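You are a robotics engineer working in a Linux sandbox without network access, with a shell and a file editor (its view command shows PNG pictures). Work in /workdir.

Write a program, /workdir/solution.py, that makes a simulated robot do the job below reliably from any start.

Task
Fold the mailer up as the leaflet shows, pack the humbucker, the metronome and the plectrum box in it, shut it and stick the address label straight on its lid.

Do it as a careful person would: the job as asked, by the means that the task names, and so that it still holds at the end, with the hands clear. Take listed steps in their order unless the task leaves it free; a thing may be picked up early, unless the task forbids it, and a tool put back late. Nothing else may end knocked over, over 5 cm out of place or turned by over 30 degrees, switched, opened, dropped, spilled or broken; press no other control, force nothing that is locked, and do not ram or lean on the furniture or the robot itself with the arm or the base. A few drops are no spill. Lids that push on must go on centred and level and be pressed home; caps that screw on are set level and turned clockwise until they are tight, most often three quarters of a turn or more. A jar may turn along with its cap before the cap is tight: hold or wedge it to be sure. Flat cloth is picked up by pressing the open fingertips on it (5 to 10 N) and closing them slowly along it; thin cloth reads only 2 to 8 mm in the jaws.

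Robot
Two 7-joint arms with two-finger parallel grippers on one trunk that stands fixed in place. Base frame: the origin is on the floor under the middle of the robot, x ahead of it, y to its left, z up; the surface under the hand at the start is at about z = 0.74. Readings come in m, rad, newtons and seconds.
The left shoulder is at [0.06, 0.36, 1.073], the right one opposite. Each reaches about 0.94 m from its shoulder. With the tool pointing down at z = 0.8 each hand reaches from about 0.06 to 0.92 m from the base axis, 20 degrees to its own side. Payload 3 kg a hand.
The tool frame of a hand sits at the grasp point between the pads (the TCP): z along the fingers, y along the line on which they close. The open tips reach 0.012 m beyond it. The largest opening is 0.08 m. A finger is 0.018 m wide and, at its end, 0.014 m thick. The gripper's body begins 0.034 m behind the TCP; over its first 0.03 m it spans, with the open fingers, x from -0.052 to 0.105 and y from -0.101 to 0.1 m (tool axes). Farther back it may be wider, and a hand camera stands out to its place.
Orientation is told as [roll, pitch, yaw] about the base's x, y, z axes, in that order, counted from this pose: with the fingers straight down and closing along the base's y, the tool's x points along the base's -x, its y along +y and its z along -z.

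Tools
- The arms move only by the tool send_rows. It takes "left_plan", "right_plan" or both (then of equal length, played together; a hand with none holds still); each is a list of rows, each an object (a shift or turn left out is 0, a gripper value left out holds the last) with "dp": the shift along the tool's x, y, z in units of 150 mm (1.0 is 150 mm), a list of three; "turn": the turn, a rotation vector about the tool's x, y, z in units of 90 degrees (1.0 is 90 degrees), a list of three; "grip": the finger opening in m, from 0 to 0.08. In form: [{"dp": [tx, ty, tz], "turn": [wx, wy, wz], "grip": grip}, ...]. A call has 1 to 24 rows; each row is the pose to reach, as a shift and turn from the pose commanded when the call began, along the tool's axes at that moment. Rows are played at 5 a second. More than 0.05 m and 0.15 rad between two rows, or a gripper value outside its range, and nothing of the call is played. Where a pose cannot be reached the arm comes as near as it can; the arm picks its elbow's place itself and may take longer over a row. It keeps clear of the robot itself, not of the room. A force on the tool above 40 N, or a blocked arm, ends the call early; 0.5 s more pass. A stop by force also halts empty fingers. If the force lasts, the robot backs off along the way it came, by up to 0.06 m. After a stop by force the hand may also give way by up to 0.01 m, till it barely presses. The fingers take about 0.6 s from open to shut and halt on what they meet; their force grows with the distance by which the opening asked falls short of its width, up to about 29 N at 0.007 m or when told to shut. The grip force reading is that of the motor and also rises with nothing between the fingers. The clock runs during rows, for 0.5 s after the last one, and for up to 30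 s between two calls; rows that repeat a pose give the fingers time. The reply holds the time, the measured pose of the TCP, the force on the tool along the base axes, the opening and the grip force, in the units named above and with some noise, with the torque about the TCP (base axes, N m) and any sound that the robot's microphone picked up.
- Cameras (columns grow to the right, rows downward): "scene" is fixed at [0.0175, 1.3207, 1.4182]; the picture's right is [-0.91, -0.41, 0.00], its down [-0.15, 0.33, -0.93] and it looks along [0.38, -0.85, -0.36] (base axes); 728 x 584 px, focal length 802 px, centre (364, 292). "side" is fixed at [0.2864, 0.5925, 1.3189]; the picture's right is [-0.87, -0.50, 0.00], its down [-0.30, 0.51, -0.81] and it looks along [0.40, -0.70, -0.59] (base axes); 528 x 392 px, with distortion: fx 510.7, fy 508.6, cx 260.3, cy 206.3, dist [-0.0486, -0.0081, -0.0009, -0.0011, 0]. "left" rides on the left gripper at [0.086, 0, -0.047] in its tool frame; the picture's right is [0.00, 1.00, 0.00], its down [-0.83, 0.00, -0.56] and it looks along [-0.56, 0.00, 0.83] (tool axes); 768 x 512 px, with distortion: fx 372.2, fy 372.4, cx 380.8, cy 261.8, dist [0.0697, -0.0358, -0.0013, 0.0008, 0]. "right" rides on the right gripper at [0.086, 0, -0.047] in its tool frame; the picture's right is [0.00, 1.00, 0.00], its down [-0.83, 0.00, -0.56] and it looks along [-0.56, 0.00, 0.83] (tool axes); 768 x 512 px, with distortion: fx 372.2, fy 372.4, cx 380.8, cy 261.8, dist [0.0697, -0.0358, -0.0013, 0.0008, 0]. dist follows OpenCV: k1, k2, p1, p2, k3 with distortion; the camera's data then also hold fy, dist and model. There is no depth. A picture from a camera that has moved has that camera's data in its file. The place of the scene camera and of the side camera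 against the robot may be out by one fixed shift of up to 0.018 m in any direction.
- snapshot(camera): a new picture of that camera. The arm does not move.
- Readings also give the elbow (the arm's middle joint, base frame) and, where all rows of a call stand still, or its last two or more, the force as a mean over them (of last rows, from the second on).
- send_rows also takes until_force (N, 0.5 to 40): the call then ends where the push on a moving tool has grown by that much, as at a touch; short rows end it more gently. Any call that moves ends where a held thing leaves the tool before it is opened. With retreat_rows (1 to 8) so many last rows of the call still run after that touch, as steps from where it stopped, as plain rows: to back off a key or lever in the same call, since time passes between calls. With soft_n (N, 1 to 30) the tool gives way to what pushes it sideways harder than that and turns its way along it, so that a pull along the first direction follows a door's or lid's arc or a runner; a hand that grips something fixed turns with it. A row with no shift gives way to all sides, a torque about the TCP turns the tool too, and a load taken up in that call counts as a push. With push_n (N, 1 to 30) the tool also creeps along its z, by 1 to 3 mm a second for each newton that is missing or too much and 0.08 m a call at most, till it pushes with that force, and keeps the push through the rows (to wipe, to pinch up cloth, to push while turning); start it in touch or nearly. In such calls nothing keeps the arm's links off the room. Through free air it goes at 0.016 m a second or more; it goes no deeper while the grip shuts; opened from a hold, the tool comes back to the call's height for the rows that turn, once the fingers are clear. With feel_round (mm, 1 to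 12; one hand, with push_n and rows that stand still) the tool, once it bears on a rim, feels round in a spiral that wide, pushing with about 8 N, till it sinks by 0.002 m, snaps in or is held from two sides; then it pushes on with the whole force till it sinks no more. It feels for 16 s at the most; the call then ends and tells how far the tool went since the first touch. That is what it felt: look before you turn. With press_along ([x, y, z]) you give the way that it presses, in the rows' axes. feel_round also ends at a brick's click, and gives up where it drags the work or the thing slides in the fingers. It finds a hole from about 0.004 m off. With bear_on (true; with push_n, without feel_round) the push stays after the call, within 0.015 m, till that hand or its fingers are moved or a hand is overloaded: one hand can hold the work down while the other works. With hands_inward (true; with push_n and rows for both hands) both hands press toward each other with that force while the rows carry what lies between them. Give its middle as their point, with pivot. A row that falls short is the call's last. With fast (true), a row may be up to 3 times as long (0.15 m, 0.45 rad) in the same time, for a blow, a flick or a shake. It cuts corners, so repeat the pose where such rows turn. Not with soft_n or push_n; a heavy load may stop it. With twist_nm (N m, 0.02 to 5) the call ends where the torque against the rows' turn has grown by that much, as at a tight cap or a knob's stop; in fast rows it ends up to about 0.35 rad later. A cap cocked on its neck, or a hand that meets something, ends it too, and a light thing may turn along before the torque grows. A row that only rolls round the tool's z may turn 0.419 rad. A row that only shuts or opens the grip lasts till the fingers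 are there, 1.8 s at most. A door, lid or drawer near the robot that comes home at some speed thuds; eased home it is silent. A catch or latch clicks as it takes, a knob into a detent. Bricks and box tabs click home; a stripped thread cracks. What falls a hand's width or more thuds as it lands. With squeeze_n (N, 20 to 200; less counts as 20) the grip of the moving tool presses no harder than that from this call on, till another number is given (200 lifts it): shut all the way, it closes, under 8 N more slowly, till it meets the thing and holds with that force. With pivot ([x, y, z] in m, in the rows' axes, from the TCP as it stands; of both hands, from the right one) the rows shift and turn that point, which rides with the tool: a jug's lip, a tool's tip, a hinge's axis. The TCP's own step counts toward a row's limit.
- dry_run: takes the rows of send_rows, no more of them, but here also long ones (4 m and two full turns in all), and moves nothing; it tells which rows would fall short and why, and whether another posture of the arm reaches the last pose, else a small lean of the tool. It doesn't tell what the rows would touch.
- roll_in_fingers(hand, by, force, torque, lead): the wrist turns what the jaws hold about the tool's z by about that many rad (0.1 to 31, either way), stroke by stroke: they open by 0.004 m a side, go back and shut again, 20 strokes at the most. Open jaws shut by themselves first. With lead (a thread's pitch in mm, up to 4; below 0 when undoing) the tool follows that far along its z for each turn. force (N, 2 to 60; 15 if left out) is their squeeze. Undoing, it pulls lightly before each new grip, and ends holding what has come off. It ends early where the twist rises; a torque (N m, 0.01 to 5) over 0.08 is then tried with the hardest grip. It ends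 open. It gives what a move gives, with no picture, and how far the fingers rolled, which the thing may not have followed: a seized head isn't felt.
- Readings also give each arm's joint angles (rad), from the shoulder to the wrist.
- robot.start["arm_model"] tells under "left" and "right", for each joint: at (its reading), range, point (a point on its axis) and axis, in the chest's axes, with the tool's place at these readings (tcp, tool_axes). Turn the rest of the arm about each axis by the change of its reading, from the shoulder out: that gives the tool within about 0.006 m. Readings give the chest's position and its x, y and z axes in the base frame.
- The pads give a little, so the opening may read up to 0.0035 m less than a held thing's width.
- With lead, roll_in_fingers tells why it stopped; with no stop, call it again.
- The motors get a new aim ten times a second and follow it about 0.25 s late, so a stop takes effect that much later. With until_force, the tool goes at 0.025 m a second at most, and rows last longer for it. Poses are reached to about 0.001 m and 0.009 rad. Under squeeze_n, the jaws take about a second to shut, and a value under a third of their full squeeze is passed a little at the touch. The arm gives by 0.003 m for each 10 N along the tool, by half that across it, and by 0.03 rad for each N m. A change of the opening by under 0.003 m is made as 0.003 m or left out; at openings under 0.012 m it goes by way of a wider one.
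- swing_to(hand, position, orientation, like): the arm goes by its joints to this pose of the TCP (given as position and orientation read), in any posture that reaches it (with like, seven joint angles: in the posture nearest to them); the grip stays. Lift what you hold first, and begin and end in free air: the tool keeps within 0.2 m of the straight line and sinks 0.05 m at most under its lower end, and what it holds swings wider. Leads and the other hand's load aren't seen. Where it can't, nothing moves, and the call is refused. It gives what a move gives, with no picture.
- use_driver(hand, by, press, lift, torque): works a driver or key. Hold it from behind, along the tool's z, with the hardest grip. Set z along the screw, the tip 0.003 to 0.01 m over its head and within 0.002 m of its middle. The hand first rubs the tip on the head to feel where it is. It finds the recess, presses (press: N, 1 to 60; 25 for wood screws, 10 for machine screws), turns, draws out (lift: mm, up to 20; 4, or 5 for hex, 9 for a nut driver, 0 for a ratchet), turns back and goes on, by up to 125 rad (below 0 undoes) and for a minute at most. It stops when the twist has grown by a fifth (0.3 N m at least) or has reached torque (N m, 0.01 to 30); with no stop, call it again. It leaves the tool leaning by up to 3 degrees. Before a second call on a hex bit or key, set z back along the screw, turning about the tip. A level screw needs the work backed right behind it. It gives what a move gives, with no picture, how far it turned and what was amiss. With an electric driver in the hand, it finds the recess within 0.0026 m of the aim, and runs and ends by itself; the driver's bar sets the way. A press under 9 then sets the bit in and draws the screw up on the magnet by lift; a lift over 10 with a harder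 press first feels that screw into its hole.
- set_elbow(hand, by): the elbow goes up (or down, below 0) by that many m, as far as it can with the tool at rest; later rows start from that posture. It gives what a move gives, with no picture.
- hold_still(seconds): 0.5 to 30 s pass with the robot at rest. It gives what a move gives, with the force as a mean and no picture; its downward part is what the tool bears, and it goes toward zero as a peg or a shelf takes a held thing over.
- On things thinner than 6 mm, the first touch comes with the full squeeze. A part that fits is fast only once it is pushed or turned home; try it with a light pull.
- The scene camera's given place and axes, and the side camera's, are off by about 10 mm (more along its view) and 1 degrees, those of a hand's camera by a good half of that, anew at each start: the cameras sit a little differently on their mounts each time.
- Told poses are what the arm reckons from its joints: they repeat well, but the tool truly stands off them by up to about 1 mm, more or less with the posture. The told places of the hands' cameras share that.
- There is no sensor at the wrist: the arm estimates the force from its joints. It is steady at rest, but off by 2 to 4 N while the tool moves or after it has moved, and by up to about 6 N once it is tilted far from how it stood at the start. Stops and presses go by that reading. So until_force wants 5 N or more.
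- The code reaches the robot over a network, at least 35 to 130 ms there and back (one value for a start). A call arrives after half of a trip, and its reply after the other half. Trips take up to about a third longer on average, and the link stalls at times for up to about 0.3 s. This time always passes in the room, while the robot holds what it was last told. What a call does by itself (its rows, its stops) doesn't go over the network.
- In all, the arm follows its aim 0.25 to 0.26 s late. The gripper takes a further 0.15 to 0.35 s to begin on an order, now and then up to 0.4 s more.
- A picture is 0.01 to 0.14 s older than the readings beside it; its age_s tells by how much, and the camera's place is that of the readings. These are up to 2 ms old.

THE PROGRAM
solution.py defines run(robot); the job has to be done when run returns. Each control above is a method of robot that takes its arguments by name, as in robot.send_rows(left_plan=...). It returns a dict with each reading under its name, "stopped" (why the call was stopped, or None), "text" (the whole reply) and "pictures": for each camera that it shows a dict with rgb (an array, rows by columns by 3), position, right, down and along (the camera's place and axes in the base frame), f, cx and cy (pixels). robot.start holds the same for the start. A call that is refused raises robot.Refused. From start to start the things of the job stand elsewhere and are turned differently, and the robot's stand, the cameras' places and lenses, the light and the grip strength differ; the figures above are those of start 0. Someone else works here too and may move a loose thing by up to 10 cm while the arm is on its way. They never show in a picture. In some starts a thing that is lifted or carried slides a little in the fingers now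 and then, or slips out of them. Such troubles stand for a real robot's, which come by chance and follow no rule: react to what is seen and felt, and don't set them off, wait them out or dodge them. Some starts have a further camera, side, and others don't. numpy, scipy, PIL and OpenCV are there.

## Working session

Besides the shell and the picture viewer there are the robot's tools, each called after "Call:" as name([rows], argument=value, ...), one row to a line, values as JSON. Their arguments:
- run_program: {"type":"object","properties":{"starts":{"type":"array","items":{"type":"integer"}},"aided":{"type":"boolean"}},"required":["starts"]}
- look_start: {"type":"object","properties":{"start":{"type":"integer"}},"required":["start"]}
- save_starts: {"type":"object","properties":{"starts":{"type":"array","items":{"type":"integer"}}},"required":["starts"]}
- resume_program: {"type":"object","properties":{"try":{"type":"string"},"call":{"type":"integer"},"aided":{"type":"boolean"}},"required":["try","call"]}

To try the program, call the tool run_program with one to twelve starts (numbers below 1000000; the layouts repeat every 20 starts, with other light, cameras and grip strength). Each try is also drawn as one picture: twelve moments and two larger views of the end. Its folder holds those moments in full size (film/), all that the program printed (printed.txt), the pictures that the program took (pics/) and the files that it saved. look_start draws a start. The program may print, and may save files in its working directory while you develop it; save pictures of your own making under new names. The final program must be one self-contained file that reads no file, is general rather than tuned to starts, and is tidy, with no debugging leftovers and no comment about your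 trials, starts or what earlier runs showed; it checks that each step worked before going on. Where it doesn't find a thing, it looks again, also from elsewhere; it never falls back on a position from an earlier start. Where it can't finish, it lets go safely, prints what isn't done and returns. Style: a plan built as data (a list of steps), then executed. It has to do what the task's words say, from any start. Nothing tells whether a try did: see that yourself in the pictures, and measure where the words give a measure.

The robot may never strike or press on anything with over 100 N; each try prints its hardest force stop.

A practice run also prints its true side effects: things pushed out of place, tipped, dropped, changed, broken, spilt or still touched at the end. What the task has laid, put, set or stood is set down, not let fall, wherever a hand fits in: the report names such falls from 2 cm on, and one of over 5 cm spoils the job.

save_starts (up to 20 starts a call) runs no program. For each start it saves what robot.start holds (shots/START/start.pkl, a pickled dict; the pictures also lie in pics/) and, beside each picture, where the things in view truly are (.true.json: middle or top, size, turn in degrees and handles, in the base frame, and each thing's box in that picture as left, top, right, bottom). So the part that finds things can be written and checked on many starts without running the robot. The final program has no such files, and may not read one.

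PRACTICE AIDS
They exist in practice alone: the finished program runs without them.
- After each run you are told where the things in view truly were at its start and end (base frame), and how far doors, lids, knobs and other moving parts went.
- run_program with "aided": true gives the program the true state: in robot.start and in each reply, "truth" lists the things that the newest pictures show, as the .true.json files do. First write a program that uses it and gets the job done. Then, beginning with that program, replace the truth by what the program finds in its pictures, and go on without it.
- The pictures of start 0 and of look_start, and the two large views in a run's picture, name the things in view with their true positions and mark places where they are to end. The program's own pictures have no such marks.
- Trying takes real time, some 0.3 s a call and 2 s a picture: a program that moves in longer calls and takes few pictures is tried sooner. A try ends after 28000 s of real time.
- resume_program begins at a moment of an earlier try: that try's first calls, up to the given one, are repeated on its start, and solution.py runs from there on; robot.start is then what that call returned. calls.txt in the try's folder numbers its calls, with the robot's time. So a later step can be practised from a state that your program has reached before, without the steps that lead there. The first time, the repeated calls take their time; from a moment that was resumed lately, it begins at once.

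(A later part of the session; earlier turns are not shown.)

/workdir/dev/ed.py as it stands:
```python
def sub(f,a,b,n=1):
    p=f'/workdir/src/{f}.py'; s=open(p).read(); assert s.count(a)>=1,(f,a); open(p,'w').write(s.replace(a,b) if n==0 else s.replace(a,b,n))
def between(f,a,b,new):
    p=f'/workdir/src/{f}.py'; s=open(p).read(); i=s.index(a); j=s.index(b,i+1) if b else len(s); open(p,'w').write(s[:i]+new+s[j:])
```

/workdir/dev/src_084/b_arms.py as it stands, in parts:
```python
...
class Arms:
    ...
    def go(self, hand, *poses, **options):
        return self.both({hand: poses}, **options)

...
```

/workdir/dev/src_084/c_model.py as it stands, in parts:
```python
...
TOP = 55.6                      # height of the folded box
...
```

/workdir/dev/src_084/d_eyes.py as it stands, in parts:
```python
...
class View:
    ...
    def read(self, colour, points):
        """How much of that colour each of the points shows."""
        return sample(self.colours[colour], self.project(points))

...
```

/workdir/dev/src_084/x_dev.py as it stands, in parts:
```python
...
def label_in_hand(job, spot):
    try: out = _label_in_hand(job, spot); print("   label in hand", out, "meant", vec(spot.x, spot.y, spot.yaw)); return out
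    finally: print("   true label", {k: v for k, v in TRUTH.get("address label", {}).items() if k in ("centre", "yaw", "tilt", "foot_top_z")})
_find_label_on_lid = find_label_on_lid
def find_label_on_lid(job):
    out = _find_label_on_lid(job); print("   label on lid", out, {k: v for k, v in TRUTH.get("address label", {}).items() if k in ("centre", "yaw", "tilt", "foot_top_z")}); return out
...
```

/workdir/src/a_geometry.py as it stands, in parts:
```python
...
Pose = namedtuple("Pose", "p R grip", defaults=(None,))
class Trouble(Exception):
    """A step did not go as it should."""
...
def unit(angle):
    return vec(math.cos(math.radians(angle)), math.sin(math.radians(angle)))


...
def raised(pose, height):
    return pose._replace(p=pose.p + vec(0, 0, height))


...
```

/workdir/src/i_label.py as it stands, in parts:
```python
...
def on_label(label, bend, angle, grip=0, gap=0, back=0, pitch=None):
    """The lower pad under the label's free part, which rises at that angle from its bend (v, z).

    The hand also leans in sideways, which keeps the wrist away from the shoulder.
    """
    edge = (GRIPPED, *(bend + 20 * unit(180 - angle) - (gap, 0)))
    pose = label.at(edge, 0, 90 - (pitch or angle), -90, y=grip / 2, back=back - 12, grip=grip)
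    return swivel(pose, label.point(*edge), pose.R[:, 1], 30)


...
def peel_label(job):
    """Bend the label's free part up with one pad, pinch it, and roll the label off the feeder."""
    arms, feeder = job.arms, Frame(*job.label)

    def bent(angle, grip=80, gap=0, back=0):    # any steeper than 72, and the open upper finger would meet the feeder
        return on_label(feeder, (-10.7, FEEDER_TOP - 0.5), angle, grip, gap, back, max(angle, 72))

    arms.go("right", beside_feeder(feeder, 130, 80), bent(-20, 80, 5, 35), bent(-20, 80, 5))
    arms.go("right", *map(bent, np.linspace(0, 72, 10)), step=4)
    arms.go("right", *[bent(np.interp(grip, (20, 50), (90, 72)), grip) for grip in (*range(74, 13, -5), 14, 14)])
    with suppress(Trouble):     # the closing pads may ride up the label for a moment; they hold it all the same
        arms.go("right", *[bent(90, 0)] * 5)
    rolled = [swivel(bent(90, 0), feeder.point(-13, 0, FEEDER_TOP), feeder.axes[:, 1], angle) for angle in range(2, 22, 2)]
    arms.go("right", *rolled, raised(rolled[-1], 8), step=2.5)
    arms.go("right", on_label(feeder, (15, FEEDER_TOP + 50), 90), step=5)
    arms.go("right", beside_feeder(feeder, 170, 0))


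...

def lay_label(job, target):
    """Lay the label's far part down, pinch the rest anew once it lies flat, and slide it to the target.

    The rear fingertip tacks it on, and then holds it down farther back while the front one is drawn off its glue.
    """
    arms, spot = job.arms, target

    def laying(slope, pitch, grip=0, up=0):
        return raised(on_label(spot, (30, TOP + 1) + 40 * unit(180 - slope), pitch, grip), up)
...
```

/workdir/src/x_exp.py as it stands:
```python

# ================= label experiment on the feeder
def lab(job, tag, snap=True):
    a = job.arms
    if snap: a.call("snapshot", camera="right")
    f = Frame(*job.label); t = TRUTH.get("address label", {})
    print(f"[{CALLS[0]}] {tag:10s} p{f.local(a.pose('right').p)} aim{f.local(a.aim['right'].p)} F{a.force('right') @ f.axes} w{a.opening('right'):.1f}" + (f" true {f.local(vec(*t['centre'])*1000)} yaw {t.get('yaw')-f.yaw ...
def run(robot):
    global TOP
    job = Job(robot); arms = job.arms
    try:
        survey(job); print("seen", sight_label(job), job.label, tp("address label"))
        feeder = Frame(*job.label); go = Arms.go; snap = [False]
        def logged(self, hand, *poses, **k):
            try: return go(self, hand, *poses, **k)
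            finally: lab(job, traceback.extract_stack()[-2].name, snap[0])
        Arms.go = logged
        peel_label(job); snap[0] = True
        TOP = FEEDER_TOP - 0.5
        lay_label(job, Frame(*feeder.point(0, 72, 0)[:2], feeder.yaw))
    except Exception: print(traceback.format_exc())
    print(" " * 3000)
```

Call:
run_program(starts=[208,216,206,210], aided=true)

```text
start 208: the program ran to its end; ended at 80 s after 58 calls; force stops 0; side effects: po label is still touched; picture: runs/089_start208/film.png
truly, at the start (base frame, m): mailer middle [0.582, -0.034, 0.741], turned -98.0 degrees; humbucker middle [0.574, 0.282, 0.75], turned -160.0 degrees; mailer inside top [0.586, -0.035, 0.743], turned -98.0 degrees; metronome middle [0.74, 0.198, 0.749], turned 95.0 degrees; plectrum box middle [0.475, 0.196, 0.749], turned -135.0 degrees; address label middle [0.494, -0.453, 0.816], turned -56.0 degrees; mailer right inner wall middle [0.555, -0.216, 0.741], turned to 0.0 degrees (shut 90.0, open 0.0); mailer right wall top middle [0.559, -0.188, 0.741], turned to -0.0 degrees (shut 90.0, open 0.0); label feeder middle [0.538, -0.424, 0.777], turned -56.0 degrees; mailer right outer wall middle [0.564, -0.158, 0.741], turned to -0.0 degrees (shut 90.0, open 0.0); mailer right front ear middle [0.489, -0.139, 0.741], turned to -0.0 degrees (shut 90.0, open 0.0); mailer right back ear middle [0.641, -0.161, 0.741], turned to 0.0 degrees (shut 90.0, open 0.0); mailer right lid wing middle [0.72, -0.162, 0.741], turned to 0.0 degrees (shut 90.0, open 0.0); power plug middle [0.637, 0.401, 0.745], turned 90.0 degrees; mailer left inner wall middle [0.608, 0.148, 0.741], turned to 0.0 degrees (shut 90.0, open 0.0); mailer front wall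 middle [0.505, -0.023, 0.741], turned to 0.0 degrees (shut 90.0, open 0.0)
truly, at the end (base frame, m): mailer middle [0.582, -0.034, 0.741], turned -98.0 degrees; humbucker middle [0.574, 0.282, 0.75], turned -160.0 degrees; mailer inside top [0.586, -0.035, 0.743], turned -98.0 degrees; metronome middle [0.74, 0.198, 0.749], turned 95.0 degrees; plectrum box middle [0.475, 0.196, 0.749], turned -135.0 degrees; address label middle [0.559, -0.409, 0.873], turned -59.0 degrees; label feeder middle [0.538, -0.424, 0.777], turned -56.0 degrees; mailer right inner wall middle [0.555, -0.216, 0.741], turned to 0.0 degrees (shut 90.0, open 0.0); mailer right wall top middle [0.559, -0.188, 0.741], turned to -0.0 degrees (shut 90.0, open 0.0); mailer right outer wall middle [0.564, -0.158, 0.741], turned to -0.0 degrees (shut 90.0, open 0.0); mailer right front ear middle [0.489, -0.139, 0.741], turned to -0.0 degrees (shut 90.0, open 0.0); mailer right back ear middle [0.641, -0.161, 0.741], turned to 0.0 degrees (shut 90.0, open 0.0); mailer left inner wall middle [0.608, 0.148, 0.741], turned to 0.0 degrees (shut 90.0, open 0.0); mailer left wall top middle [0.604, 0.119, 0.741], turned to -0.0 degrees (shut 90.0, open 0.0); mailer left front ear middle [0.523, 0.093, 0.741], turned to -0.0 degrees (shut 90.0, open 0.0); mailer left outer wall middle [0.6, 0.089, 0.741], turned to -0.0 degrees (shut 90.0, open 0.0)
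truly, parts that move: mailer right inner wall turns from 90 (shut) to 0 (open) degrees: 0 at the start, 0 to 0 on the way, 0 at the end; mailer right wall top turns from 90 (shut) to 0 (open) degrees: -0 at the start, -0 to -0 on the way, -0 at the end; mailer right outer wall turns from 90 (shut) to 0 (open) degrees: -0 at the start, -0 to -0 on the way, -0 at the end; mailer right front ear turns from 90 (shut) to 0 (open) degrees: -0 at the start, -0 to -0 on the way, -0 at the end; mailer right back ear turns from 90 (shut) to 0 (open) degrees: 0 at the start, 0 to 0 on the way, 0 at the end; mailer right lid wing turns from 90 (shut) to 0 (open) degrees: 0 at the start, 0 to 0 on the way, 0 at the end; mailer left inner wall turns from 90 (shut) to 0 (open) degrees: 0 at the start, 0 to 0 on the way, 0 at the end; mailer front wall turns from 90 (shut) to 0 (open) degrees: 0 at the start, 0 to 0 on the way, 0 at the end

start 216: the program ran to its end; ended at 102 s after 81 calls; force stops 0; side effects: none; picture: runs/089_start216/film.png
truly, at the start (base frame, m): mailer middle [0.567, -0.014, 0.741], turned 96.0 degrees; humbucker middle [0.402, 0.231, 0.75], turned -131.0 degrees; mailer inside top [0.563, -0.014, 0.743], turned 96.0 degrees; metronome middle [0.55, 0.338, 0.749], turned 68.0 degrees; plectrum box middle [0.652, 0.234, 0.749], turned -86.0 degrees; address label middle [0.423, -0.272, 0.816], turned -91.0 degrees; power plug middle [0.537, 0.401, 0.745], turned 90.0 degrees; power plug middle [0.537, 0.443, 0.745], turned 90.0 degrees; label feeder middle [0.476, -0.273, 0.777], turned -91.0 degrees; patch plug middle [0.544, 0.487, 0.746], turned 90.0 degrees; mailer right inner wall middle [0.549, 0.169, 0.741],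 turned to 0.0 degrees (shut 90.0, open 0.0); mailer left inner wall middle [0.585, -0.197, 0.741], turned to 0.0 degrees (shut 90.0, open 0.0); mailer left wall top middle [0.582, -0.168, 0.741], turned to -0.0 degrees (shut 90.0, open 0.0); mailer left outer wall middle [0.579, -0.138, 0.741], turned to -0.0 degrees (shut 90.0, open 0.0); mailer right wall top middle [0.552, 0.14, 0.741], turned to -0.0 degrees (shut 90.0, open 0.0); patch plug middle [0.544, 0.529, 0.746], turned 90.0 degrees
truly, at the end (base frame, m): mailer middle [0.567, -0.014, 0.741], turned 96.0 degrees; humbucker middle [0.402, 0.231, 0.75], turned -131.0 degrees; mailer inside top [0.563, -0.014, 0.743], turned 96.0 degrees; metronome middle [0.55, 0.338, 0.749], turned 68.0 degrees; plectrum box middle [0.652, 0.234, 0.749], turned -86.0 degrees; address label middle [0.496, -0.274, 0.815], turned -91.0 degrees; label feeder middle [0.477, -0.272, 0.777], turned -91.0 degrees; mailer left back ear middle [0.502, -0.138, 0.741], turned to 0.0 degrees (shut 90.0, open 0.0); mailer left inner wall middle [0.585, -0.197, 0.741], turned to 0.0 degrees (shut 90.0, open 0.0); mailer left lid wing middle [0.423, -0.134, 0.741], turned to 0.0 degrees (shut 90.0, open 0.0); mailer left wall top middle [0.582, -0.168, 0.741], turned to -0.0 degrees (shut 90.0, open 0.0); mailer left outer wall middle [0.579, -0.138, 0.741], turned to -0.0 degrees (shut 90.0, open 0.0); mailer right inner wall middle [0.549, 0.169, 0.741], turned to 0.0 degrees (shut 90.0, open 0.0); mailer right wall top middle [0.552, 0.14, 0.741], turned to -0.0 degrees (shut 90.0, open 0.0); mailer left front ear middle [0.654, -0.123, 0.741], turned to -0.0 degrees (shut 90.0, open 0.0); mailer right outer wall middle [0.555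, 0.111, 0.741], turned to -0.0 degrees (shut 90.0, open 0.0)
truly, parts that move: mailer right inner wall turns from 90 (shut) to 0 (open) degrees: 0 at the start, 0 to 0 on the way, 0 at the end; mailer left inner wall turns from 90 (shut) to 0 (open) degrees: 0 at the start, 0 to 0 on the way, 0 at the end; mailer left wall top turns from 90 (shut) to 0 (open) degrees: -0 at the start, -0 to -0 on the way, -0 at the end; mailer left outer wall turns from 90 (shut) to 0 (open) degrees: -0 at the start, -0 to -0 on the way, -0 at the end; mailer right wall top turns from 90 (shut) to 0 (open) degrees: -0 at the start, -0 to -0 on the way, -0 at the end; mailer right back ear turns from 90 (shut) to 0 (open) degrees: 0 at the start, 0 to 0 on the way, 0 at the end; mailer left front ear turns from 90 (shut) to 0 (open) degrees: -0 at the start, -0 to -0 on the way, -0 at the end; mailer right lid wing turns from 90 (shut) to 0 (open) degrees: 0 at the start, 0 to 0 on the way, 0 at the end

start 206: the program ran to its end; ended at 102 s after 81 calls; force stops 0; side effects: none; picture: runs/089_start206/film.png
truly, at the start (base frame, m): mailer middle [0.57, 0.076, 0.741], turned 58.0 degrees; humbucker middle [0.42, 0.393, 0.75], turned -110.0 degrees; mailer inside top [0.567, 0.078, 0.743], turned 58.0 degrees; metronome middle [0.507, 0.339, 0.749], turned -128.0 degrees; plectrum box middle [0.61, 0.375, 0.749], turned 12.0 degrees; address label middle [0.483, -0.409, 0.816], turned -61.0 degrees; power plug middle [0.587, 0.451, 0.745], turned 90.0 degrees; power plug middle [0.587, 0.493, 0.745], turned 90.0 degrees; power lead middle [0.475, 0.472, 0.742]; patch plug middle [0.594, 0.537, 0.746], turned 90.0 degrees; mailer right lid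 wing middle [0.495, 0.248, 0.741], turned to 0.0 degrees (shut 90.0, open 0.0); mailer right back ear middle [0.568, 0.216, 0.741], turned to 0.0 degrees (shut 90.0, open 0.0); mailer left back ear middle [0.443, 0.017, 0.741], turned to 0.0 degrees (shut 90.0, open 0.0); mailer left inner wall middle [0.473, -0.08, 0.741], turned to 0.0 degrees (shut 90.0, open 0.0); mailer right inner wall middle [0.668, 0.232, 0.741], turned to 0.0 degrees (shut 90.0, open 0.0); mailer left wall top middle [0.488, -0.055, 0.741], turned to -0.0 degrees (shut 90.0, open 0.0)
truly, at the end (base frame, m): mailer middle [0.57, 0.076, 0.741], turned 58.0 degrees; humbucker middle [0.42, 0.393, 0.75], turned -110.0 degrees; mailer inside top [0.567, 0.078, 0.743], turned 58.0 degrees; metronome middle [0.507, 0.339, 0.749], turned -128.0 degrees; plectrum box middle [0.61, 0.375, 0.749], turned 12.0 degrees; address label middle [0.547, -0.377, 0.816], turned -62.0 degrees; label feeder middle [0.529, -0.384, 0.777], turned -61.0 degrees; mailer right back ear middle [0.568, 0.216, 0.741], turned to 0.0 degrees (shut 90.0, open 0.0); mailer right outer wall middle [0.637, 0.182, 0.741], turned to -0.0 degrees (shut 90.0, open 0.0); mailer right lid wing middle [0.495, 0.248, 0.741], turned to 0.0 degrees (shut 90.0, open 0.0); mailer back wall middle [0.504, 0.117, 0.741], turned to -0.0 degrees (shut 90.0, open 0.0); mailer right wall top middle [0.653, 0.207, 0.741], turned to -0.0 degrees (shut 90.0, open 0.0); mailer right inner wall middle [0.668, 0.232, 0.741], turned to 0.0 degrees (shut 90.0, open 0.0); mailer lid middle [0.439, 0.158, 0.741], turned to -0.0 degrees (shut 90.0, open 0.0); mailer right front ear middle [0.698, 0.135, 0.741], turned to -0.0 degrees (shut 90.0,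 open 0.0); mailer front wall middle [0.636, 0.035, 0.741], turned to 0.0 degrees (shut 90.0, open 0.0)
truly, parts that move: mailer right lid wing turns from 90 (shut) to 0 (open) degrees: 0 at the start, 0 to 0 on the way, 0 at the end; mailer right back ear turns from 90 (shut) to 0 (open) degrees: 0 at the start, 0 to 0 on the way, 0 at the end; mailer left back ear turns from 90 (shut) to 0 (open) degrees: 0 at the start, 0 to 0 on the way, 0 at the end; mailer left inner wall turns from 90 (shut) to 0 (open) degrees: 0 at the start, 0 to 0 on the way, 0 at the end; mailer right inner wall turns from 90 (shut) to 0 (open) degrees: 0 at the start, 0 to 0 on the way, 0 at the end; mailer left wall top turns from 90 (shut) to 0 (open) degrees: -0 at the start, -0 to -0 on the way, -0 at the end; mailer lid turns from 90 (shut) to 0 (open) degrees: -0 at the start, -0 to -0 on the way, -0 at the end; mailer tuck flap turns from 90 (shut) to 0 (open) degrees: -0 at the start, -0 to -0 on the way, -0 at the end

start 210: the program ran to its end; ended at 107 s after 81 calls; force stops 0; side effects: none; picture: runs/089_start210/film.png
truly, at the start (base frame, m): mailer middle [0.551, -0.023, 0.741], turned -122.0 degrees; humbucker middle [0.472, 0.196, 0.75], turned 29.0 degrees; mailer inside top [0.555, -0.025, 0.743], turned -122.0 degrees; metronome middle [0.501, 0.335, 0.749], turned 74.0 degrees; plectrum box middle [0.65, 0.274, 0.749], turned -156.0 degrees; address label middle [0.629, -0.36, 0.816], turned -70.0 degrees; mailer right lid wing middle [0.628, -0.195, 0.741], turned to 0.0 degrees (shut 90.0, open 0.0); mailer right back ear middle [0.555, -0.163, 0.741], turned to 0.0 degrees (shut 90.0, open 0.0); mailer lid middle [0.683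, -0.104, 0.741], turned to -0.0 degrees (shut 90.0, open 0.0); label feeder middle [0.679, -0.342, 0.777], turned -70.0 degrees; mailer back wall middle [0.618, -0.064, 0.741], turned to -0.0 degrees (shut 90.0, open 0.0); mailer tuck flap middle [0.745, -0.142, 0.741], turned to -0.0 degrees (shut 90.0, open 0.0); power plug middle [0.587, 0.451, 0.745], turned 90.0 degrees; power lead middle [0.475, 0.472, 0.742]; mailer right outer wall middle [0.486, -0.13, 0.741], turned to -0.0 degrees (shut 90.0, open 0.0); mailer right wall top middle [0.47, -0.155, 0.741], turned to -0.0 degrees (shut 90.0, open 0.0)
truly, at the end (base frame, m): mailer middle [0.551, -0.023, 0.741], turned -122.0 degrees; humbucker middle [0.472, 0.196, 0.75], turned 29.0 degrees; mailer inside top [0.555, -0.025, 0.743], turned -122.0 degrees; metronome middle [0.501, 0.335, 0.749], turned 74.0 degrees; plectrum box middle [0.65, 0.274, 0.749], turned -156.0 degrees; address label middle [0.7, -0.334, 0.815], turned -69.0 degrees; label feeder middle [0.678, -0.342, 0.777], turned -70.0 degrees; mailer right lid wing middle [0.628, -0.195, 0.741], turned to 0.0 degrees (shut 90.0, open 0.0); mailer tuck flap middle [0.745, -0.142, 0.741], turned to -0.0 degrees (shut 90.0, open 0.0); mailer right back ear middle [0.555, -0.163, 0.741], turned to 0.0 degrees (shut 90.0, open 0.0); mailer lid middle [0.683, -0.104, 0.741], turned to -0.0 degrees (shut 90.0, open 0.0); mailer left front ear middle [0.547, 0.117, 0.741], turned to -0.0 degrees (shut 90.0, open 0.0); mailer left inner wall middle [0.647, 0.133, 0.741], turned to 0.0 degrees (shut 90.0, open 0.0); mailer left wall top middle [0.632, 0.109, 0.741], turned to -0.0 degrees (shut 90.0, open 0.0); mailer left outer wall middle [0.616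, 0.083, 0.741], turned to -0.0 degrees (shut 90.0, open 0.0); mailer back wall middle [0.618, -0.064, 0.741], turned to -0.0 degrees (shut 90.0, open 0.0)
truly, parts that move: mailer right lid wing turns from 90 (shut) to 0 (open) degrees: 0 at the start, 0 to 0 on the way, 0 at the end; mailer right back ear turns from 90 (shut) to 0 (open) degrees: 0 at the start, 0 to 0 on the way, 0 at the end; mailer lid turns from 90 (shut) to 0 (open) degrees: -0 at the start, -0 to -0 on the way, -0 at the end; mailer back wall turns from 90 (shut) to 0 (open) degrees: -0 at the start, -0 to -0 on the way, -0 at the end; mailer tuck flap turns from 90 (shut) to 0 (open) degrees: -0 at the start, -0 to -0 on the way, -0 at the end; mailer right outer wall turns from 90 (shut) to 0 (open) degrees: -0 at the start, -0 to -0 on the way, -0 at the end; mailer right wall top turns from 90 (shut) to 0 (open) degrees: -0 at the start, -0 to -0 on the way, -0 at the end; mailer right inner wall turns from 90 (shut) to 0 (open) degrees: 0 at the start, 0 to 0 on the way, 0 at the end
```

```bash
cd /workdir; for r in runs/089_*; do echo "## $r"; grep -v "^ *$\|share\|true label" $r/printed.txt | sed 's/  */ /g; s/\[ /[/g' | cut -c1-230; done
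```

```text
## runs/089_start206
seen True [484.3 -410.7 -61.4] [483. -409. -61.]
[48] peel_label p[-30.8 3.1 80.5] aim[-31. 3.5 81. ] F[-2.5 0.1 -1.1] w80.0
[49] peel_label p[-31. 20.7 106.8] aim[-31. 21.2 106.9] F[-0.6 -0.3 -0.8] w80.0
[50] peel_label p[-30.5 -3.6 95.3] aim[-31. -3.7 95.5] F[-1.1 0.7 0.1] w13.9
[51] peel_label p[-30.6 -10.7 95.8] aim[-31. -10.7 95.5] F[-2.5 1. 0.6] w0.3
[52] peel_label p[-22.7 -10.7 108. ] aim[-23.2 -10.7 108.5] F[-0.7 0.2 -1.9] w0.3
[53] peel_label p[-30.7 14.6 145.8] aim[-31. 15. 146.] F[-0.6 1.1 -1.1] w0.3
[54] peel_label p[-68.7 54.5 190.3] aim[-69.1 55.5 190. ] F[-0.6 0.6 -0.6] w0.3
[56] lay_label p[-30.3 72.8 214.6] aim[-31. 73.7 214.8] F[-1.3 0.7 -0.8] w0.3 true [-0. 72.6 188. ] yaw -0.6 tilt 90 [0.896, 0.959]
[59] lay_label p[-30.4 61.8 98.5] aim[-31. 62. 98.5] F[-0. 1.3 -1.1] w0.3 true [2.8 77.9 88. ] yaw 0.4 tilt 11 [0.815, 0.84]
[61] lay_label p[-30.4 61.6 92.6] aim[-31. 62. 93.] F[-0.7 0.8 0. ] w14.3 true [-0.2 80.6 84. ] yaw 0.4 tilt 4 [0.815, 0.834]
[63] grip p[-31.5 66.1 95.7] aim[-31. 62. 93.] F[-1.1 9.6 3.9] w0.3 true [1.2 83.3 86. ] yaw 1.4 tilt 0 [0.815, 0.838]
[65] lay_label p[-30.6 61.9 95.3] aim[-31. 62. 94.5] F[-1.6 1. 2.4] w0.3 true [2.8 77.9 86. ] yaw 0.4 tilt 0 [0.815, 0.837]
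 label in hand [547.8 -378.5 -61.7] meant [547.5 -376.3 -61.4]
[69] lay_label p[-30.7 66.7 97.2] aim[-31. 67.5 97.7] F[-0.2 -0.4 -1.5] w0.3 true [3.2 76.5 87. ] yaw -0.6 tilt 8 [0.815, 0.839]
[71] tack p[-30.9 66.6 94. ] aim[-30.9 66.6 94. ] F[-0.3 -0.5 -0.1] w0.3 true [3.2 76.5 86. ] yaw -0.6 tilt 0 [0.815, 0.836]
[73] lay_label p[-29.9 77.8 96.3] aim[-31. 77.1 95. ] F[2.5 -0.8 4.1] w20.1 true [3.2 76.5 85. ] yaw -0.6 tilt 0 [0.815, 0.835]
[75] tack p[-30. 78.3 96.5] aim[-30. 78.3 96.5] F[0.5 -0.3 0.8] w20.1 true [3.2 76.5 85. ] yaw -0.6 tilt 0 [0.815, 0.835]
[77] lay_label p[-31.2 60.1 101.9] aim[-30.1 59.1 100.5] F[-2.2 0.8 3.1] w60.5 true [0.4 71.2 76. ] yaw -0.6 tilt 0 [0.815, 0.816]
[79] lay_label p[-31. 58.7 120.2] aim[-30.1 59.1 120.5] F[-0.2 -0.7 -0.8] w60.5 true [0.4 71.2 76. ] yaw -0.6 tilt 0 [0.815, 0.816]
[81] lay_label p[-30.4 59.1 230.4] aim[-30.1 59.1 230.5] F[-0.7 0.4 -1.9] w60.5 true [0.4 71.2 76. ] yaw -0.6 tilt 0 [0.815, 0.816]
## runs/089_start208
seen True [494.6 -453.4 -56. ] [494. -453. -56.]
[48] peel_label p[-30.6 3.8 81.3] aim[-31. 3.5 81. ] F[0.2 -0.2 2.7] w79.9
[49] peel_label p[-30. 21.2 106.5] aim[-31. 21.2 106.9] F[0.5 0. 1.7] w79.9
[50] peel_label p[-30.3 -3.3 95.6] aim[-31. -3.7 95.5] F[0.4 1.5 2.3] w13.7
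[51] peel_label p[-31. -11. 96.1] aim[-31. -10.7 95.5] F[2.3 -0.1 4.5] w0.4
[52] peel_label p[-22.6 -11.1 109.1] aim[-23.2 -10.7 108.5] F[1. -0.2 2.1] w0.4
[53] peel_label p[-30.1 15.5 146.5] aim[-31. 15. 146.] F[1.2 -0.6 1.8] w0.4
[54] peel_label p[-67.4 51.9 190.2] aim[-68.1 52.4 190. ] F[2.2 -0.9 1.7] w0.4
[56] lay_label p[-30.1 73.7 214.4] aim[-31. 73.7 214.8] F[0.9 -0.8 3.1] w0.4 true [-0.6 73.2 184. ] yaw -1.0 tilt 91 [0.893, 0.954]
 [57] lay_label/logged: stopped in row 12 (right hand): the arm was blocked (forearm on something outside); the commanded pose is now the measured one
[58] lay_label p[-32. 62.7 157.9] aim[-32. 62.7 157.9] F[-0.3 0.3 1.9] w0.4 true [-0.8 78.2 133. ] yaw -3.0 tilt 56 [0.847, 0.898]
Traceback (most recent call last):
 File "solution.py", line 2008, in run
 lay_label(job, Frame(*feeder.point(0, 72, 0)[:2], feeder.yaw))
 ~~~~~~~~~^^^^^^^^^^^^^^^^^^^^^^^^^^^^^^^^^^^^^^^^^^^^^^^^^^^^^
 File "solution.py", line 1780, in lay_label
 arms.go("right", laying(45, 45, up=25), *[laying(slope, 90 - slope, up=2) for slope in range(45, -1, -5)], step=6)
 ~~~~~~~^^^^^^^^^^^^^^^^^^^^^^^^^^^^^^^^^^^^^^^^^^^^^^^^^^^^^^^^^^^^^^^^^^^^^^^^^^^^^^^^^^^^^^^^^^^^^^^^^^^^^^^^^^^
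 File "solution.py", line 2003, in logged
 try: return go(self, hand, *poses, **k)
 ~~^^^^^^^^^^^^^^^^^^^^^^^^^
 File "solution.py", line 241, in go
 return self.both({hand: poses}, **options)
 ~~~~~~~~~^^^^^^^^^^^^^^^^^^^^^^^^^^
 File "solution.py", line 237, in both
 raise Trouble(stopped or "a pose is out of reach")
<run_path>.Trouble: stopped in row 12 (right hand): the arm was blocked (forearm on something outside); the commanded pose is now the measured one
## runs/089_start210
seen True [629. -360.9 -70.4] [629. -360. -70.]
[48] peel_label p[-31.9 2.8 81. ] aim[-31. 3.5 81. ] F[2.3 1.6 0.5] w80.0
[49] peel_label p[-31.3 20.7 106.7] aim[-31. 21.2 106.9] F[1.5 0.9 0.7] w80.0
[50] peel_label p[-31.2 -4. 95.7] aim[-31. -3.7 95.5] F[1.9 2.5 -0.5] w14.0
[51] peel_label p[-30.9 -10.6 95.9] aim[-31. -10.7 95.5] F[1.1 4.9 -0.8] w0.3
[52] peel_label p[-23.9 -11.7 108.5] aim[-23.2 -10.7 108.5] F[0.6 4.8 -1.9] w0.3
[53] peel_label p[-31.1 14.5 145.9] aim[-31. 15. 146.] F[1.5 -0.5 0.6] w0.3
[54] peel_label p[-87.7 19.7 189.8] aim[-87.5 20.1 190. ] F[0.8 1.3 -0.9] w0.3
[56] lay_label p[-31.2 73.6 214.9] aim[-31. 73.7 214.8] F[0. 1.6 -0.5] w0.3 true [1.5 72.7 186. ] yaw -0.6 tilt 90 [0.893, 0.958]
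[59] lay_label p[-32.1 61.8 98.4] aim[-31. 62. 98.5] F[-0.1 2.2 -0.2] w0.3 true [1.6 75.8 87. ] yaw 0.4 tilt 4 [0.815, 0.838]
[61] lay_label p[-31.4 61.1 93.1] aim[-31. 62. 93.] F[0. 2.2 -0.2] w14.3 true [0.1 80.6 83. ] yaw 1.4 tilt 5 [0.815, 0.832]
[63] grip p[-31.7 65.3 95.8] aim[-31. 62. 93.] F[2.2 10.8 1.9] w0.5 true [1.4 81.2 85. ] yaw 1.4 tilt 0 [0.815, 0.835]
[65] lay_label p[-31.8 65.3 95.8] aim[-31. 62. 94.5] F[1.5 11. -0.1] w0.5 true [1.4 81.2 85. ] yaw 1.4 tilt 0 [0.815, 0.835]
 label in hand [700.8 -336.2 -69. ] meant [696.9 -336.8 -70.4]
[69] lay_label p[-32.1 70.1 97.4] aim[-31. 67.5 97.7] F[2.6 11.3 -5.6] w0.6 true [0.1 80.6 85. ] yaw 1.4 tilt 0 [0.815, 0.836]
[71] tack p[-32.7 70.2 95.5] aim[-32.7 70.2 95.5] F[0.8 0.8 -2.2] w0.3 true [0.1 80.6 85. ] yaw 1.4 tilt 0 [0.815, 0.835]
[73] lay_label p[-31. 77.2 96.2] aim[-31. 77.1 95. ] F[0.1 0.4 2.7] w19.2 true [0.1 80.6 85. ] yaw 1.4 tilt 0 [0.815, 0.835]
[75] tack p[-31.3 77.7 96.3] aim[-31.3 77.7 96.3] F[-0.9 1.5 0. ] w19.5 true [0.1 80.6 85. ] yaw 1.4 tilt 0 [0.815, 0.835]
[77] lay_label p[-31.2 59.7 101.7] aim[-31.5 58.4 100.2] F[0.2 3.8 1.7] w59.8 true [-1.6 75.9 75. ] yaw 1.4 tilt 0 [0.815, 0.816]
[79] lay_label p[-31.7 58.3 119.9] aim[-31.5 58.4 120.2] F[-0.9 2.6 -2.4] w59.9 true [-1.6 75.9 75. ] yaw 1.4 tilt 0 [0.815, 0.816]
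[81] lay_label p[-31.6 58.9 230.1] aim[-31.5 58.4 230.2] F[-0.8 2.9 -2.2] w59.9 true [-1.6 75.9 75. ] yaw 1.4 tilt 0 [0.815, 0.816]
## runs/089_start216
seen True [422.8 -272.3 -90.6] [423. -272. -91.]
[48] peel_label p[-31.5 4. 80.4] aim[-31. 3.5 81. ] F[-2.1 0.7 0.1] w79.9
[49] peel_label p[-31.3 21.2 106.4] aim[-31. 21.2 106.9] F[-1.7 0.2 0. ] w79.9
[50] peel_label p[-30.9 -3.7 95.5] aim[-31. -3.7 95.5] F[-0.6 -0.1 -0.6] w14.3
[51] peel_label p[-31. -10.2 95.4] aim[-31. -10.7 95.5] F[-1.6 1.5 -0.6] w0.3
[52] peel_label p[-24. -10.4 107.8] aim[-23.2 -10.7 108.5] F[-0.9 0.7 1.5] w0.3
[53] peel_label p[-30.8 16. 146.2] aim[-31. 15. 146.] F[-1.1 1.1 -0.4] w0.3
[54] peel_label p[-92.2 76.8 190.1] aim[-91.7 76.3 190. ] F[-1.4 0.6 0.8] w0.3
[56] lay_label p[-30.3 73.7 215.2] aim[-31. 73.7 214.8] F[-0.9 0.3 -0.7] w0.3 true [4. 73.2 187. ] yaw -0.4 tilt 90 [0.892, 0.961]
[59] lay_label p[-30.7 61.4 98.7] aim[-31. 62. 98.5] F[-1.1 0.7 1.4] w0.3 true [1. 72.2 86. ] yaw 0.6 tilt 1 [0.815, 0.838]
[61] lay_label p[-31.6 61.6 94.8] aim[-31. 62. 93.] F[-1.5 -2.3 5.5] w14.7 true [2. 72.2 85. ] yaw 0.6 tilt 0 [0.815, 0.834]
[63] grip p[-31.2 61.4 93.2] aim[-31. 62. 93.] F[-1.1 -1.9 3.3] w0.3 true [2. 72.2 85. ] yaw 0.6 tilt 0 [0.815, 0.835]
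[65] lay_label p[-31.2 61.4 93.5] aim[-31. 62. 94.5] F[-0.1 -1.7 -1.1] w0.3 true [2. 72.2 85. ] yaw 0.6 tilt 0 [0.815, 0.836]
 label in hand [493.8 -275.1 -90.5] meant [494.8 -273. -90.6]
[69] lay_label p[-30.7 67. 97.8] aim[-31. 67.5 97.7] F[-0.9 -1.7 -0.2] w0.3 true [2. 72.2 87. ] yaw 0.6 tilt 8 [0.815, 0.839]
[71] tack p[-31.2 66.8 94.2] aim[-31.2 66.8 94.2] F[-0.2 -1.4 1.5] w0.3 true [2. 72.2 85. ] yaw 0.6 tilt 0 [0.815, 0.835]
[73] lay_label p[-30.8 78.3 95.8] aim[-31. 77.1 95. ] F[-0.6 -0.3 2.8] w20.3 true [1. 73.2 85. ] yaw -0.4 tilt 0 [0.815, 0.835]
[75] tack p[-31. 78.5 95.7] aim[-31. 78.5 95.7] F[-1. -0.7 2.6] w20.2 true [1. 73.2 85. ] yaw -0.4 tilt 0 [0.815, 0.835]
[77] lay_label p[-31.3 59.7 100.7] aim[-30.9 59.2 99.6] F[-0.9 0.5 3.6] w59.6 true [1. 73.2 75. ] yaw -0.4 tilt 0 [0.815, 0.816]
[79] lay_label p[-30.8 58.9 119.4] aim[-30.9 59.2 119.6] F[-0.5 1. -0.7] w59.6 true [1. 73.2 75. ] yaw -0.4 tilt 0 [0.815, 0.816]
[81] lay_label p[-30.6 59.2 229.5] aim[-30.9 59.2 229.6] F[-1.2 0.5 -0.6] w59.6 true [1. 73.2 75. ] yaw -0.4 tilt 0 [0.815, 0.816]
```

```bash
cd /workdir && cat > /tmp/e3.py <<'EOF'
exec(open('dev/ed.py').read())
sub('i_label','back=back - 12, grip=grip','back=back - 14.5, grip=grip')
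sub('i_label','any steeper than 72,','any steeper than 69,')
sub('i_label','max(angle, 72))','max(angle, 69))')
sub('i_label','np.linspace(0, 72, 10)','np.linspace(0, 69, 10)')
sub('i_label','(20, 50), (90, 72))','(20, 50), (90, 69))')
between('i_label','def lay_label','def find_label_on_lid','''def lay_label(job, spot):
    """Lay the label's far part on the lid and, still pinching it, tack it on with the rear fingertip.

    That finger then holds it down farther back while the front one is drawn off its glue.
    """
    arms = job.arms

    def laying(slope, pitch, grip, up):
        return raised(on_label(spot, (30, TOP + 1) + 40 * unit(180 - slope), pitch, grip), up)

    def tack(grip):
        arms.go("right", laying(0, 106, grip, 5), step=3)
        if not arms.go("right", laying(0, 106, grip, -14), step=2, until_force=10):
            raise Trouble("the lid is not under the label")
        arms.go("right", *[raised(arms.aim["right"], -2)] * 2)

    arms.go("right", laying(45, 90, 0, 90))
    arms.go("right", laying(45, 45, 0, 25), *[laying(slope, 90 - slope, 0, 2) for slope in range(45, -1, -5)], step=6)
    label_in_hand(job, spot)
    for _ in range(3):
        tack(0)
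        arms.go("right", *[laying(0, 90, grip, 1.5) for grip in (0, 0, 14, 20, 20)], step=3)
        if abs(label_in_hand(job, spot)[2] - spot.yaw) < 3.5:
            break
        arms.go("right", *[laying(0, 90, 0, 3)] * 5)      # the pads turn a label that has not stuck straight again
    tack(20)
    held = arms.aim["right"]
    arms.go("right", *[Pose(held.p + held.R[:, 1] * (grip - 20) / 2, held.R, grip) for grip in range(20, 64, 4)])
    arms.go("right", raised(arms.aim["right"], 20), step=4)
    arms.go("right", raised(arms.aim["right"], 110))


''')
EOF
python /tmp/e3.py; ./build.sh src/x_dev.py src/x_exp.py
```

```text
(no output)
```

Call:
run_program(starts=[203,216,206,210], aided=true)

```text
start 203: the program ran to its end; ended at 98 s after 83 calls; force stops 0; side effects: none; picture: runs/090_start203/film.png
truly, at the start (base frame, m): mailer middle [0.458, -0.035, 0.741], turned -88.0 degrees; humbucker middle [0.415, 0.229, 0.75], turned -148.0 degrees; mailer inside top [0.462, -0.035, 0.743], turned -88.0 degrees; metronome middle [0.59, 0.279, 0.749], turned -172.0 degrees; plectrum box middle [0.541, 0.181, 0.749], turned 37.0 degrees; address label middle [0.454, -0.343, 0.816], turned -96.0 degrees; mailer left inner wall middle [0.451, 0.148, 0.741], turned to 0.0 degrees (shut 90.0, open 0.0); mailer left wall top middle [0.452, 0.119, 0.741], turned to -0.0 degrees (shut 90.0, open 0.0); label feeder middle [0.506, -0.349, 0.777], turned -96.0 degrees; mailer left outer wall middle [0.453, 0.089, 0.741], turned to -0.0 degrees (shut 90.0, open 0.0); power plug middle [0.537, 0.451, 0.745], turned 90.0 degrees; power lead middle [0.425, 0.472, 0.742]; mailer left back ear middle [0.53, 0.084, 0.741], turned to 0.0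 degrees (shut 90.0, open 0.0); mailer right lid wing middle [0.617, -0.136, 0.741], turned to 0.0 degrees (shut 90.0, open 0.0); mailer left front ear middle [0.377, 0.079, 0.741], turned to -0.0 degrees (shut 90.0, open 0.0); mailer right back ear middle [0.538, -0.15, 0.741], turned to 0.0 degrees (shut 90.0, open 0.0)
truly, at the end (base frame, m): mailer middle [0.458, -0.035, 0.741], turned -88.0 degrees; humbucker middle [0.415, 0.229, 0.75], turned -148.0 degrees; mailer inside top [0.462, -0.035, 0.743], turned -88.0 degrees; metronome middle [0.59, 0.279, 0.749], turned -172.0 degrees; plectrum box middle [0.541, 0.181, 0.749], turned 37.0 degrees; address label middle [0.524, -0.35, 0.815], turned -97.0 degrees; label feeder middle [0.506, -0.348, 0.777], turned -96.0 degrees; mailer right inner wall middle [0.464, -0.219, 0.741], turned to 0.0 degrees (shut 90.0, open 0.0); mailer right wall top middle [0.463, -0.19, 0.741], turned to -0.0 degrees (shut 90.0, open 0.0); mailer right outer wall middle [0.462, -0.16, 0.741], turned to -0.0 degrees (shut 90.0, open 0.0); mailer right back ear middle [0.538, -0.15, 0.741], turned to 0.0 degrees (shut 90.0, open 0.0); mailer right front ear middle [0.385, -0.155, 0.741], turned to -0.0 degrees (shut 90.0, open 0.0); mailer right lid wing middle [0.617, -0.136, 0.741], turned to 0.0 degrees (shut 90.0, open 0.0); mailer left back ear middle [0.53, 0.084, 0.741], turned to 0.0 degrees (shut 90.0, open 0.0); mailer left inner wall middle [0.451, 0.148, 0.741], turned to 0.0 degrees (shut 90.0, open 0.0); mailer left lid wing middle [0.609, 0.076, 0.741], turned to 0.0 degrees (shut 90.0, open 0.0)
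truly, parts that move: mailer left inner wall turns from 90 (shut) to 0 (open) degrees: 0 at the start, 0 to 0 on the way, 0 at the end; mailer left wall top turns from 90 (shut) to 0 (open) degrees: -0 at the start, -0 to -0 on the way, -0 at the end; mailer left outer wall turns from 90 (shut) to 0 (open) degrees: -0 at the start, -0 to -0 on the way, -0 at the end; mailer left back ear turns from 90 (shut) to 0 (open) degrees: 0 at the start, 0 to 0 on the way, 0 at the end; mailer right lid wing turns from 90 (shut) to 0 (open) degrees: 0 at the start, 0 to 0 on the way, 0 at the end; mailer left front ear turns from 90 (shut) to 0 (open) degrees: -0 at the start, -0 to -0 on the way, -0 at the end; mailer right back ear turns from 90 (shut) to 0 (open) degrees: 0 at the start, 0 to 0 on the way, 0 at the end; mailer right inner wall turns from 90 (shut) to 0 (open) degrees: 0 at the start, 0 to 0 on the way, 0 at the end

start 216: the program ran to its end; ended at 101 s after 83 calls; force stops 0; side effects: none; picture: runs/090_start216/film.png
truly, at the start (base frame, m): mailer middle [0.567, -0.014, 0.741], turned 96.0 degrees; humbucker middle [0.402, 0.231, 0.75], turned -131.0 degrees; mailer inside top [0.563, -0.014, 0.743], turned 96.0 degrees; metronome middle [0.55, 0.338, 0.749], turned 68.0 degrees; plectrum box middle [0.652, 0.234, 0.749], turned -86.0 degrees; address label middle [0.423, -0.272, 0.816], turned -91.0 degrees; power plug middle [0.537, 0.401, 0.745], turned 90.0 degrees; power plug middle [0.537, 0.443, 0.745], turned 90.0 degrees; label feeder middle [0.476, -0.273, 0.777], turned -91.0 degrees; patch plug middle [0.544, 0.487, 0.746], turned 90.0 degrees; mailer right inner wall middle [0.549, 0.169, 0.741],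 turned to 0.0 degrees (shut 90.0, open 0.0); mailer left inner wall middle [0.585, -0.197, 0.741], turned to 0.0 degrees (shut 90.0, open 0.0); mailer left wall top middle [0.582, -0.168, 0.741], turned to -0.0 degrees (shut 90.0, open 0.0); mailer left outer wall middle [0.579, -0.138, 0.741], turned to -0.0 degrees (shut 90.0, open 0.0); mailer right wall top middle [0.552, 0.14, 0.741], turned to -0.0 degrees (shut 90.0, open 0.0); patch plug middle [0.544, 0.529, 0.746], turned 90.0 degrees
truly, at the end (base frame, m): mailer middle [0.567, -0.014, 0.741], turned 96.0 degrees; humbucker middle [0.402, 0.231, 0.75], turned -131.0 degrees; mailer inside top [0.563, -0.014, 0.743], turned 96.0 degrees; metronome middle [0.55, 0.338, 0.749], turned 68.0 degrees; plectrum box middle [0.652, 0.234, 0.749], turned -86.0 degrees; address label middle [0.495, -0.273, 0.816], turned -90.0 degrees; label feeder middle [0.476, -0.273, 0.777], turned -91.0 degrees; mailer left back ear middle [0.502, -0.138, 0.741], turned to 0.0 degrees (shut 90.0, open 0.0); mailer left inner wall middle [0.585, -0.197, 0.741], turned to 0.0 degrees (shut 90.0, open 0.0); mailer left lid wing middle [0.423, -0.134, 0.741], turned to 0.0 degrees (shut 90.0, open 0.0); mailer left wall top middle [0.582, -0.168, 0.741], turned to -0.0 degrees (shut 90.0, open 0.0); mailer left outer wall middle [0.579, -0.138, 0.741], turned to -0.0 degrees (shut 90.0, open 0.0); mailer right inner wall middle [0.549, 0.169, 0.741], turned to 0.0 degrees (shut 90.0, open 0.0); mailer right wall top middle [0.552, 0.14, 0.741], turned to -0.0 degrees (shut 90.0, open 0.0); mailer right outer wall middle [0.555, 0.111, 0.741], turned to -0.0 degrees (shut 90.0, open 0.0); mailer left front ear middle [0.654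, -0.123, 0.741], turned to -0.0 degrees (shut 90.0, open 0.0)
truly, parts that move: mailer right inner wall turns from 90 (shut) to 0 (open) degrees: 0 at the start, 0 to 0 on the way, 0 at the end; mailer left inner wall turns from 90 (shut) to 0 (open) degrees: 0 at the start, 0 to 0 on the way, 0 at the end; mailer left wall top turns from 90 (shut) to 0 (open) degrees: -0 at the start, -0 to -0 on the way, -0 at the end; mailer left outer wall turns from 90 (shut) to 0 (open) degrees: -0 at the start, -0 to -0 on the way, -0 at the end; mailer right wall top turns from 90 (shut) to 0 (open) degrees: -0 at the start, -0 to -0 on the way, -0 at the end; mailer right back ear turns from 90 (shut) to 0 (open) degrees: 0 at the start, 0 to 0 on the way, 0 at the end; mailer left front ear turns from 90 (shut) to 0 (open) degrees: -0 at the start, -0 to -0 on the way, -0 at the end; mailer left back ear turns from 90 (shut) to 0 (open) degrees: 0 at the start, 0 to 0 on the way, 0 at the end

start 206: the program ran to its end; ended at 102 s after 83 calls; force stops 0; side effects: none; picture: runs/090_start206/film.png
truly, at the start (base frame, m): mailer middle [0.57, 0.076, 0.741], turned 58.0 degrees; humbucker middle [0.42, 0.393, 0.75], turned -110.0 degrees; mailer inside top [0.567, 0.078, 0.743], turned 58.0 degrees; metronome middle [0.507, 0.339, 0.749], turned -128.0 degrees; plectrum box middle [0.61, 0.375, 0.749], turned 12.0 degrees; address label middle [0.483, -0.409, 0.816], turned -61.0 degrees; power plug middle [0.587, 0.451, 0.745], turned 90.0 degrees; power plug middle [0.587, 0.493, 0.745], turned 90.0 degrees; power lead middle [0.475, 0.472, 0.742]; patch plug middle [0.594, 0.537, 0.746], turned 90.0 degrees; mailer right lid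 wing middle [0.495, 0.248, 0.741], turned to 0.0 degrees (shut 90.0, open 0.0); mailer right back ear middle [0.568, 0.216, 0.741], turned to 0.0 degrees (shut 90.0, open 0.0); mailer left back ear middle [0.443, 0.017, 0.741], turned to 0.0 degrees (shut 90.0, open 0.0); mailer left inner wall middle [0.473, -0.08, 0.741], turned to 0.0 degrees (shut 90.0, open 0.0); mailer right inner wall middle [0.668, 0.232, 0.741], turned to 0.0 degrees (shut 90.0, open 0.0); mailer left wall top middle [0.488, -0.055, 0.741], turned to -0.0 degrees (shut 90.0, open 0.0)
truly, at the end (base frame, m): mailer middle [0.57, 0.076, 0.741], turned 58.0 degrees; humbucker middle [0.42, 0.393, 0.75], turned -110.0 degrees; mailer inside top [0.567, 0.078, 0.743], turned 58.0 degrees; metronome middle [0.507, 0.339, 0.749], turned -128.0 degrees; plectrum box middle [0.61, 0.375, 0.749], turned 12.0 degrees; address label middle [0.547, -0.375, 0.815], turned -61.0 degrees; label feeder middle [0.529, -0.384, 0.777], turned -62.0 degrees; mailer right back ear middle [0.568, 0.216, 0.741], turned to 0.0 degrees (shut 90.0, open 0.0); mailer right outer wall middle [0.637, 0.182, 0.741], turned to -0.0 degrees (shut 90.0, open 0.0); mailer right lid wing middle [0.495, 0.248, 0.741], turned to 0.0 degrees (shut 90.0, open 0.0); mailer back wall middle [0.504, 0.117, 0.741], turned to -0.0 degrees (shut 90.0, open 0.0); mailer right wall top middle [0.653, 0.207, 0.741], turned to -0.0 degrees (shut 90.0, open 0.0); mailer right inner wall middle [0.668, 0.232, 0.741], turned to 0.0 degrees (shut 90.0, open 0.0); mailer lid middle [0.439, 0.158, 0.741], turned to -0.0 degrees (shut 90.0, open 0.0); mailer right front ear middle [0.698, 0.135, 0.741], turned to -0.0 degrees (shut 90.0,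 open 0.0); mailer front wall middle [0.636, 0.035, 0.741], turned to 0.0 degrees (shut 90.0, open 0.0)
truly, parts that move: mailer right lid wing turns from 90 (shut) to 0 (open) degrees: 0 at the start, 0 to 0 on the way, 0 at the end; mailer right back ear turns from 90 (shut) to 0 (open) degrees: 0 at the start, 0 to 0 on the way, 0 at the end; mailer left back ear turns from 90 (shut) to 0 (open) degrees: 0 at the start, 0 to 0 on the way, 0 at the end; mailer left inner wall turns from 90 (shut) to 0 (open) degrees: 0 at the start, 0 to 0 on the way, 0 at the end; mailer right inner wall turns from 90 (shut) to 0 (open) degrees: 0 at the start, 0 to 0 on the way, 0 at the end; mailer left wall top turns from 90 (shut) to 0 (open) degrees: -0 at the start, -0 to -0 on the way, -0 at the end; mailer lid turns from 90 (shut) to 0 (open) degrees: -0 at the start, -0 to -0 on the way, -0 at the end; mailer tuck flap turns from 90 (shut) to 0 (open) degrees: -0 at the start, -0 to -0 on the way, -0 at the end

start 210: the program ran to its end; ended at 102 s after 83 calls; force stops 0; side effects: none; picture: runs/090_start210/film.png
truly, at the start (base frame, m): mailer middle [0.551, -0.023, 0.741], turned -122.0 degrees; humbucker middle [0.472, 0.196, 0.75], turned 29.0 degrees; mailer inside top [0.555, -0.025, 0.743], turned -122.0 degrees; metronome middle [0.501, 0.335, 0.749], turned 74.0 degrees; plectrum box middle [0.65, 0.274, 0.749], turned -156.0 degrees; address label middle [0.629, -0.36, 0.816], turned -70.0 degrees; mailer right lid wing middle [0.628, -0.195, 0.741], turned to 0.0 degrees (shut 90.0, open 0.0); mailer right back ear middle [0.555, -0.163, 0.741], turned to 0.0 degrees (shut 90.0, open 0.0); mailer lid middle [0.683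, -0.104, 0.741], turned to -0.0 degrees (shut 90.0, open 0.0); label feeder middle [0.679, -0.342, 0.777], turned -70.0 degrees; mailer back wall middle [0.618, -0.064, 0.741], turned to -0.0 degrees (shut 90.0, open 0.0); mailer tuck flap middle [0.745, -0.142, 0.741], turned to -0.0 degrees (shut 90.0, open 0.0); power plug middle [0.587, 0.451, 0.745], turned 90.0 degrees; power lead middle [0.475, 0.472, 0.742]; mailer right outer wall middle [0.486, -0.13, 0.741], turned to -0.0 degrees (shut 90.0, open 0.0); mailer right wall top middle [0.47, -0.155, 0.741], turned to -0.0 degrees (shut 90.0, open 0.0)
truly, at the end (base frame, m): mailer middle [0.551, -0.023, 0.741], turned -122.0 degrees; humbucker middle [0.472, 0.196, 0.75], turned 29.0 degrees; mailer inside top [0.555, -0.025, 0.743], turned -122.0 degrees; metronome middle [0.501, 0.335, 0.749], turned 74.0 degrees; plectrum box middle [0.65, 0.274, 0.749], turned -156.0 degrees; address label middle [0.696, -0.338, 0.815], turned -70.0 degrees; label feeder middle [0.678, -0.342, 0.777], turned -70.0 degrees; mailer right lid wing middle [0.628, -0.195, 0.741], turned to 0.0 degrees (shut 90.0, open 0.0); mailer tuck flap middle [0.745, -0.142, 0.741], turned to -0.0 degrees (shut 90.0, open 0.0); mailer right back ear middle [0.555, -0.163, 0.741], turned to 0.0 degrees (shut 90.0, open 0.0); mailer lid middle [0.683, -0.104, 0.741], turned to -0.0 degrees (shut 90.0, open 0.0); mailer left front ear middle [0.547, 0.117, 0.741], turned to -0.0 degrees (shut 90.0, open 0.0); mailer left inner wall middle [0.647, 0.133, 0.741], turned to 0.0 degrees (shut 90.0, open 0.0); mailer left wall top middle [0.632, 0.109, 0.741], turned to -0.0 degrees (shut 90.0, open 0.0); mailer left outer wall middle [0.616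, 0.083, 0.741], turned to -0.0 degrees (shut 90.0, open 0.0); mailer back wall middle [0.618, -0.064, 0.741], turned to -0.0 degrees (shut 90.0, open 0.0)
truly, parts that move: mailer right lid wing turns from 90 (shut) to 0 (open) degrees: 0 at the start, 0 to 0 on the way, 0 at the end; mailer right back ear turns from 90 (shut) to 0 (open) degrees: 0 at the start, 0 to 0 on the way, 0 at the end; mailer lid turns from 90 (shut) to 0 (open) degrees: -0 at the start, -0 to -0 on the way, -0 at the end; mailer back wall turns from 90 (shut) to 0 (open) degrees: -0 at the start, -0 to -0 on the way, -0 at the end; mailer tuck flap turns from 90 (shut) to 0 (open) degrees: -0 at the start, -0 to -0 on the way, -0 at the end; mailer right outer wall turns from 90 (shut) to 0 (open) degrees: -0 at the start, -0 to -0 on the way, -0 at the end; mailer right wall top turns from 90 (shut) to 0 (open) degrees: -0 at the start, -0 to -0 on the way, -0 at the end; mailer right inner wall turns from 90 (shut) to 0 (open) degrees: 0 at the start, 0 to 0 on the way, 0 at the end
```

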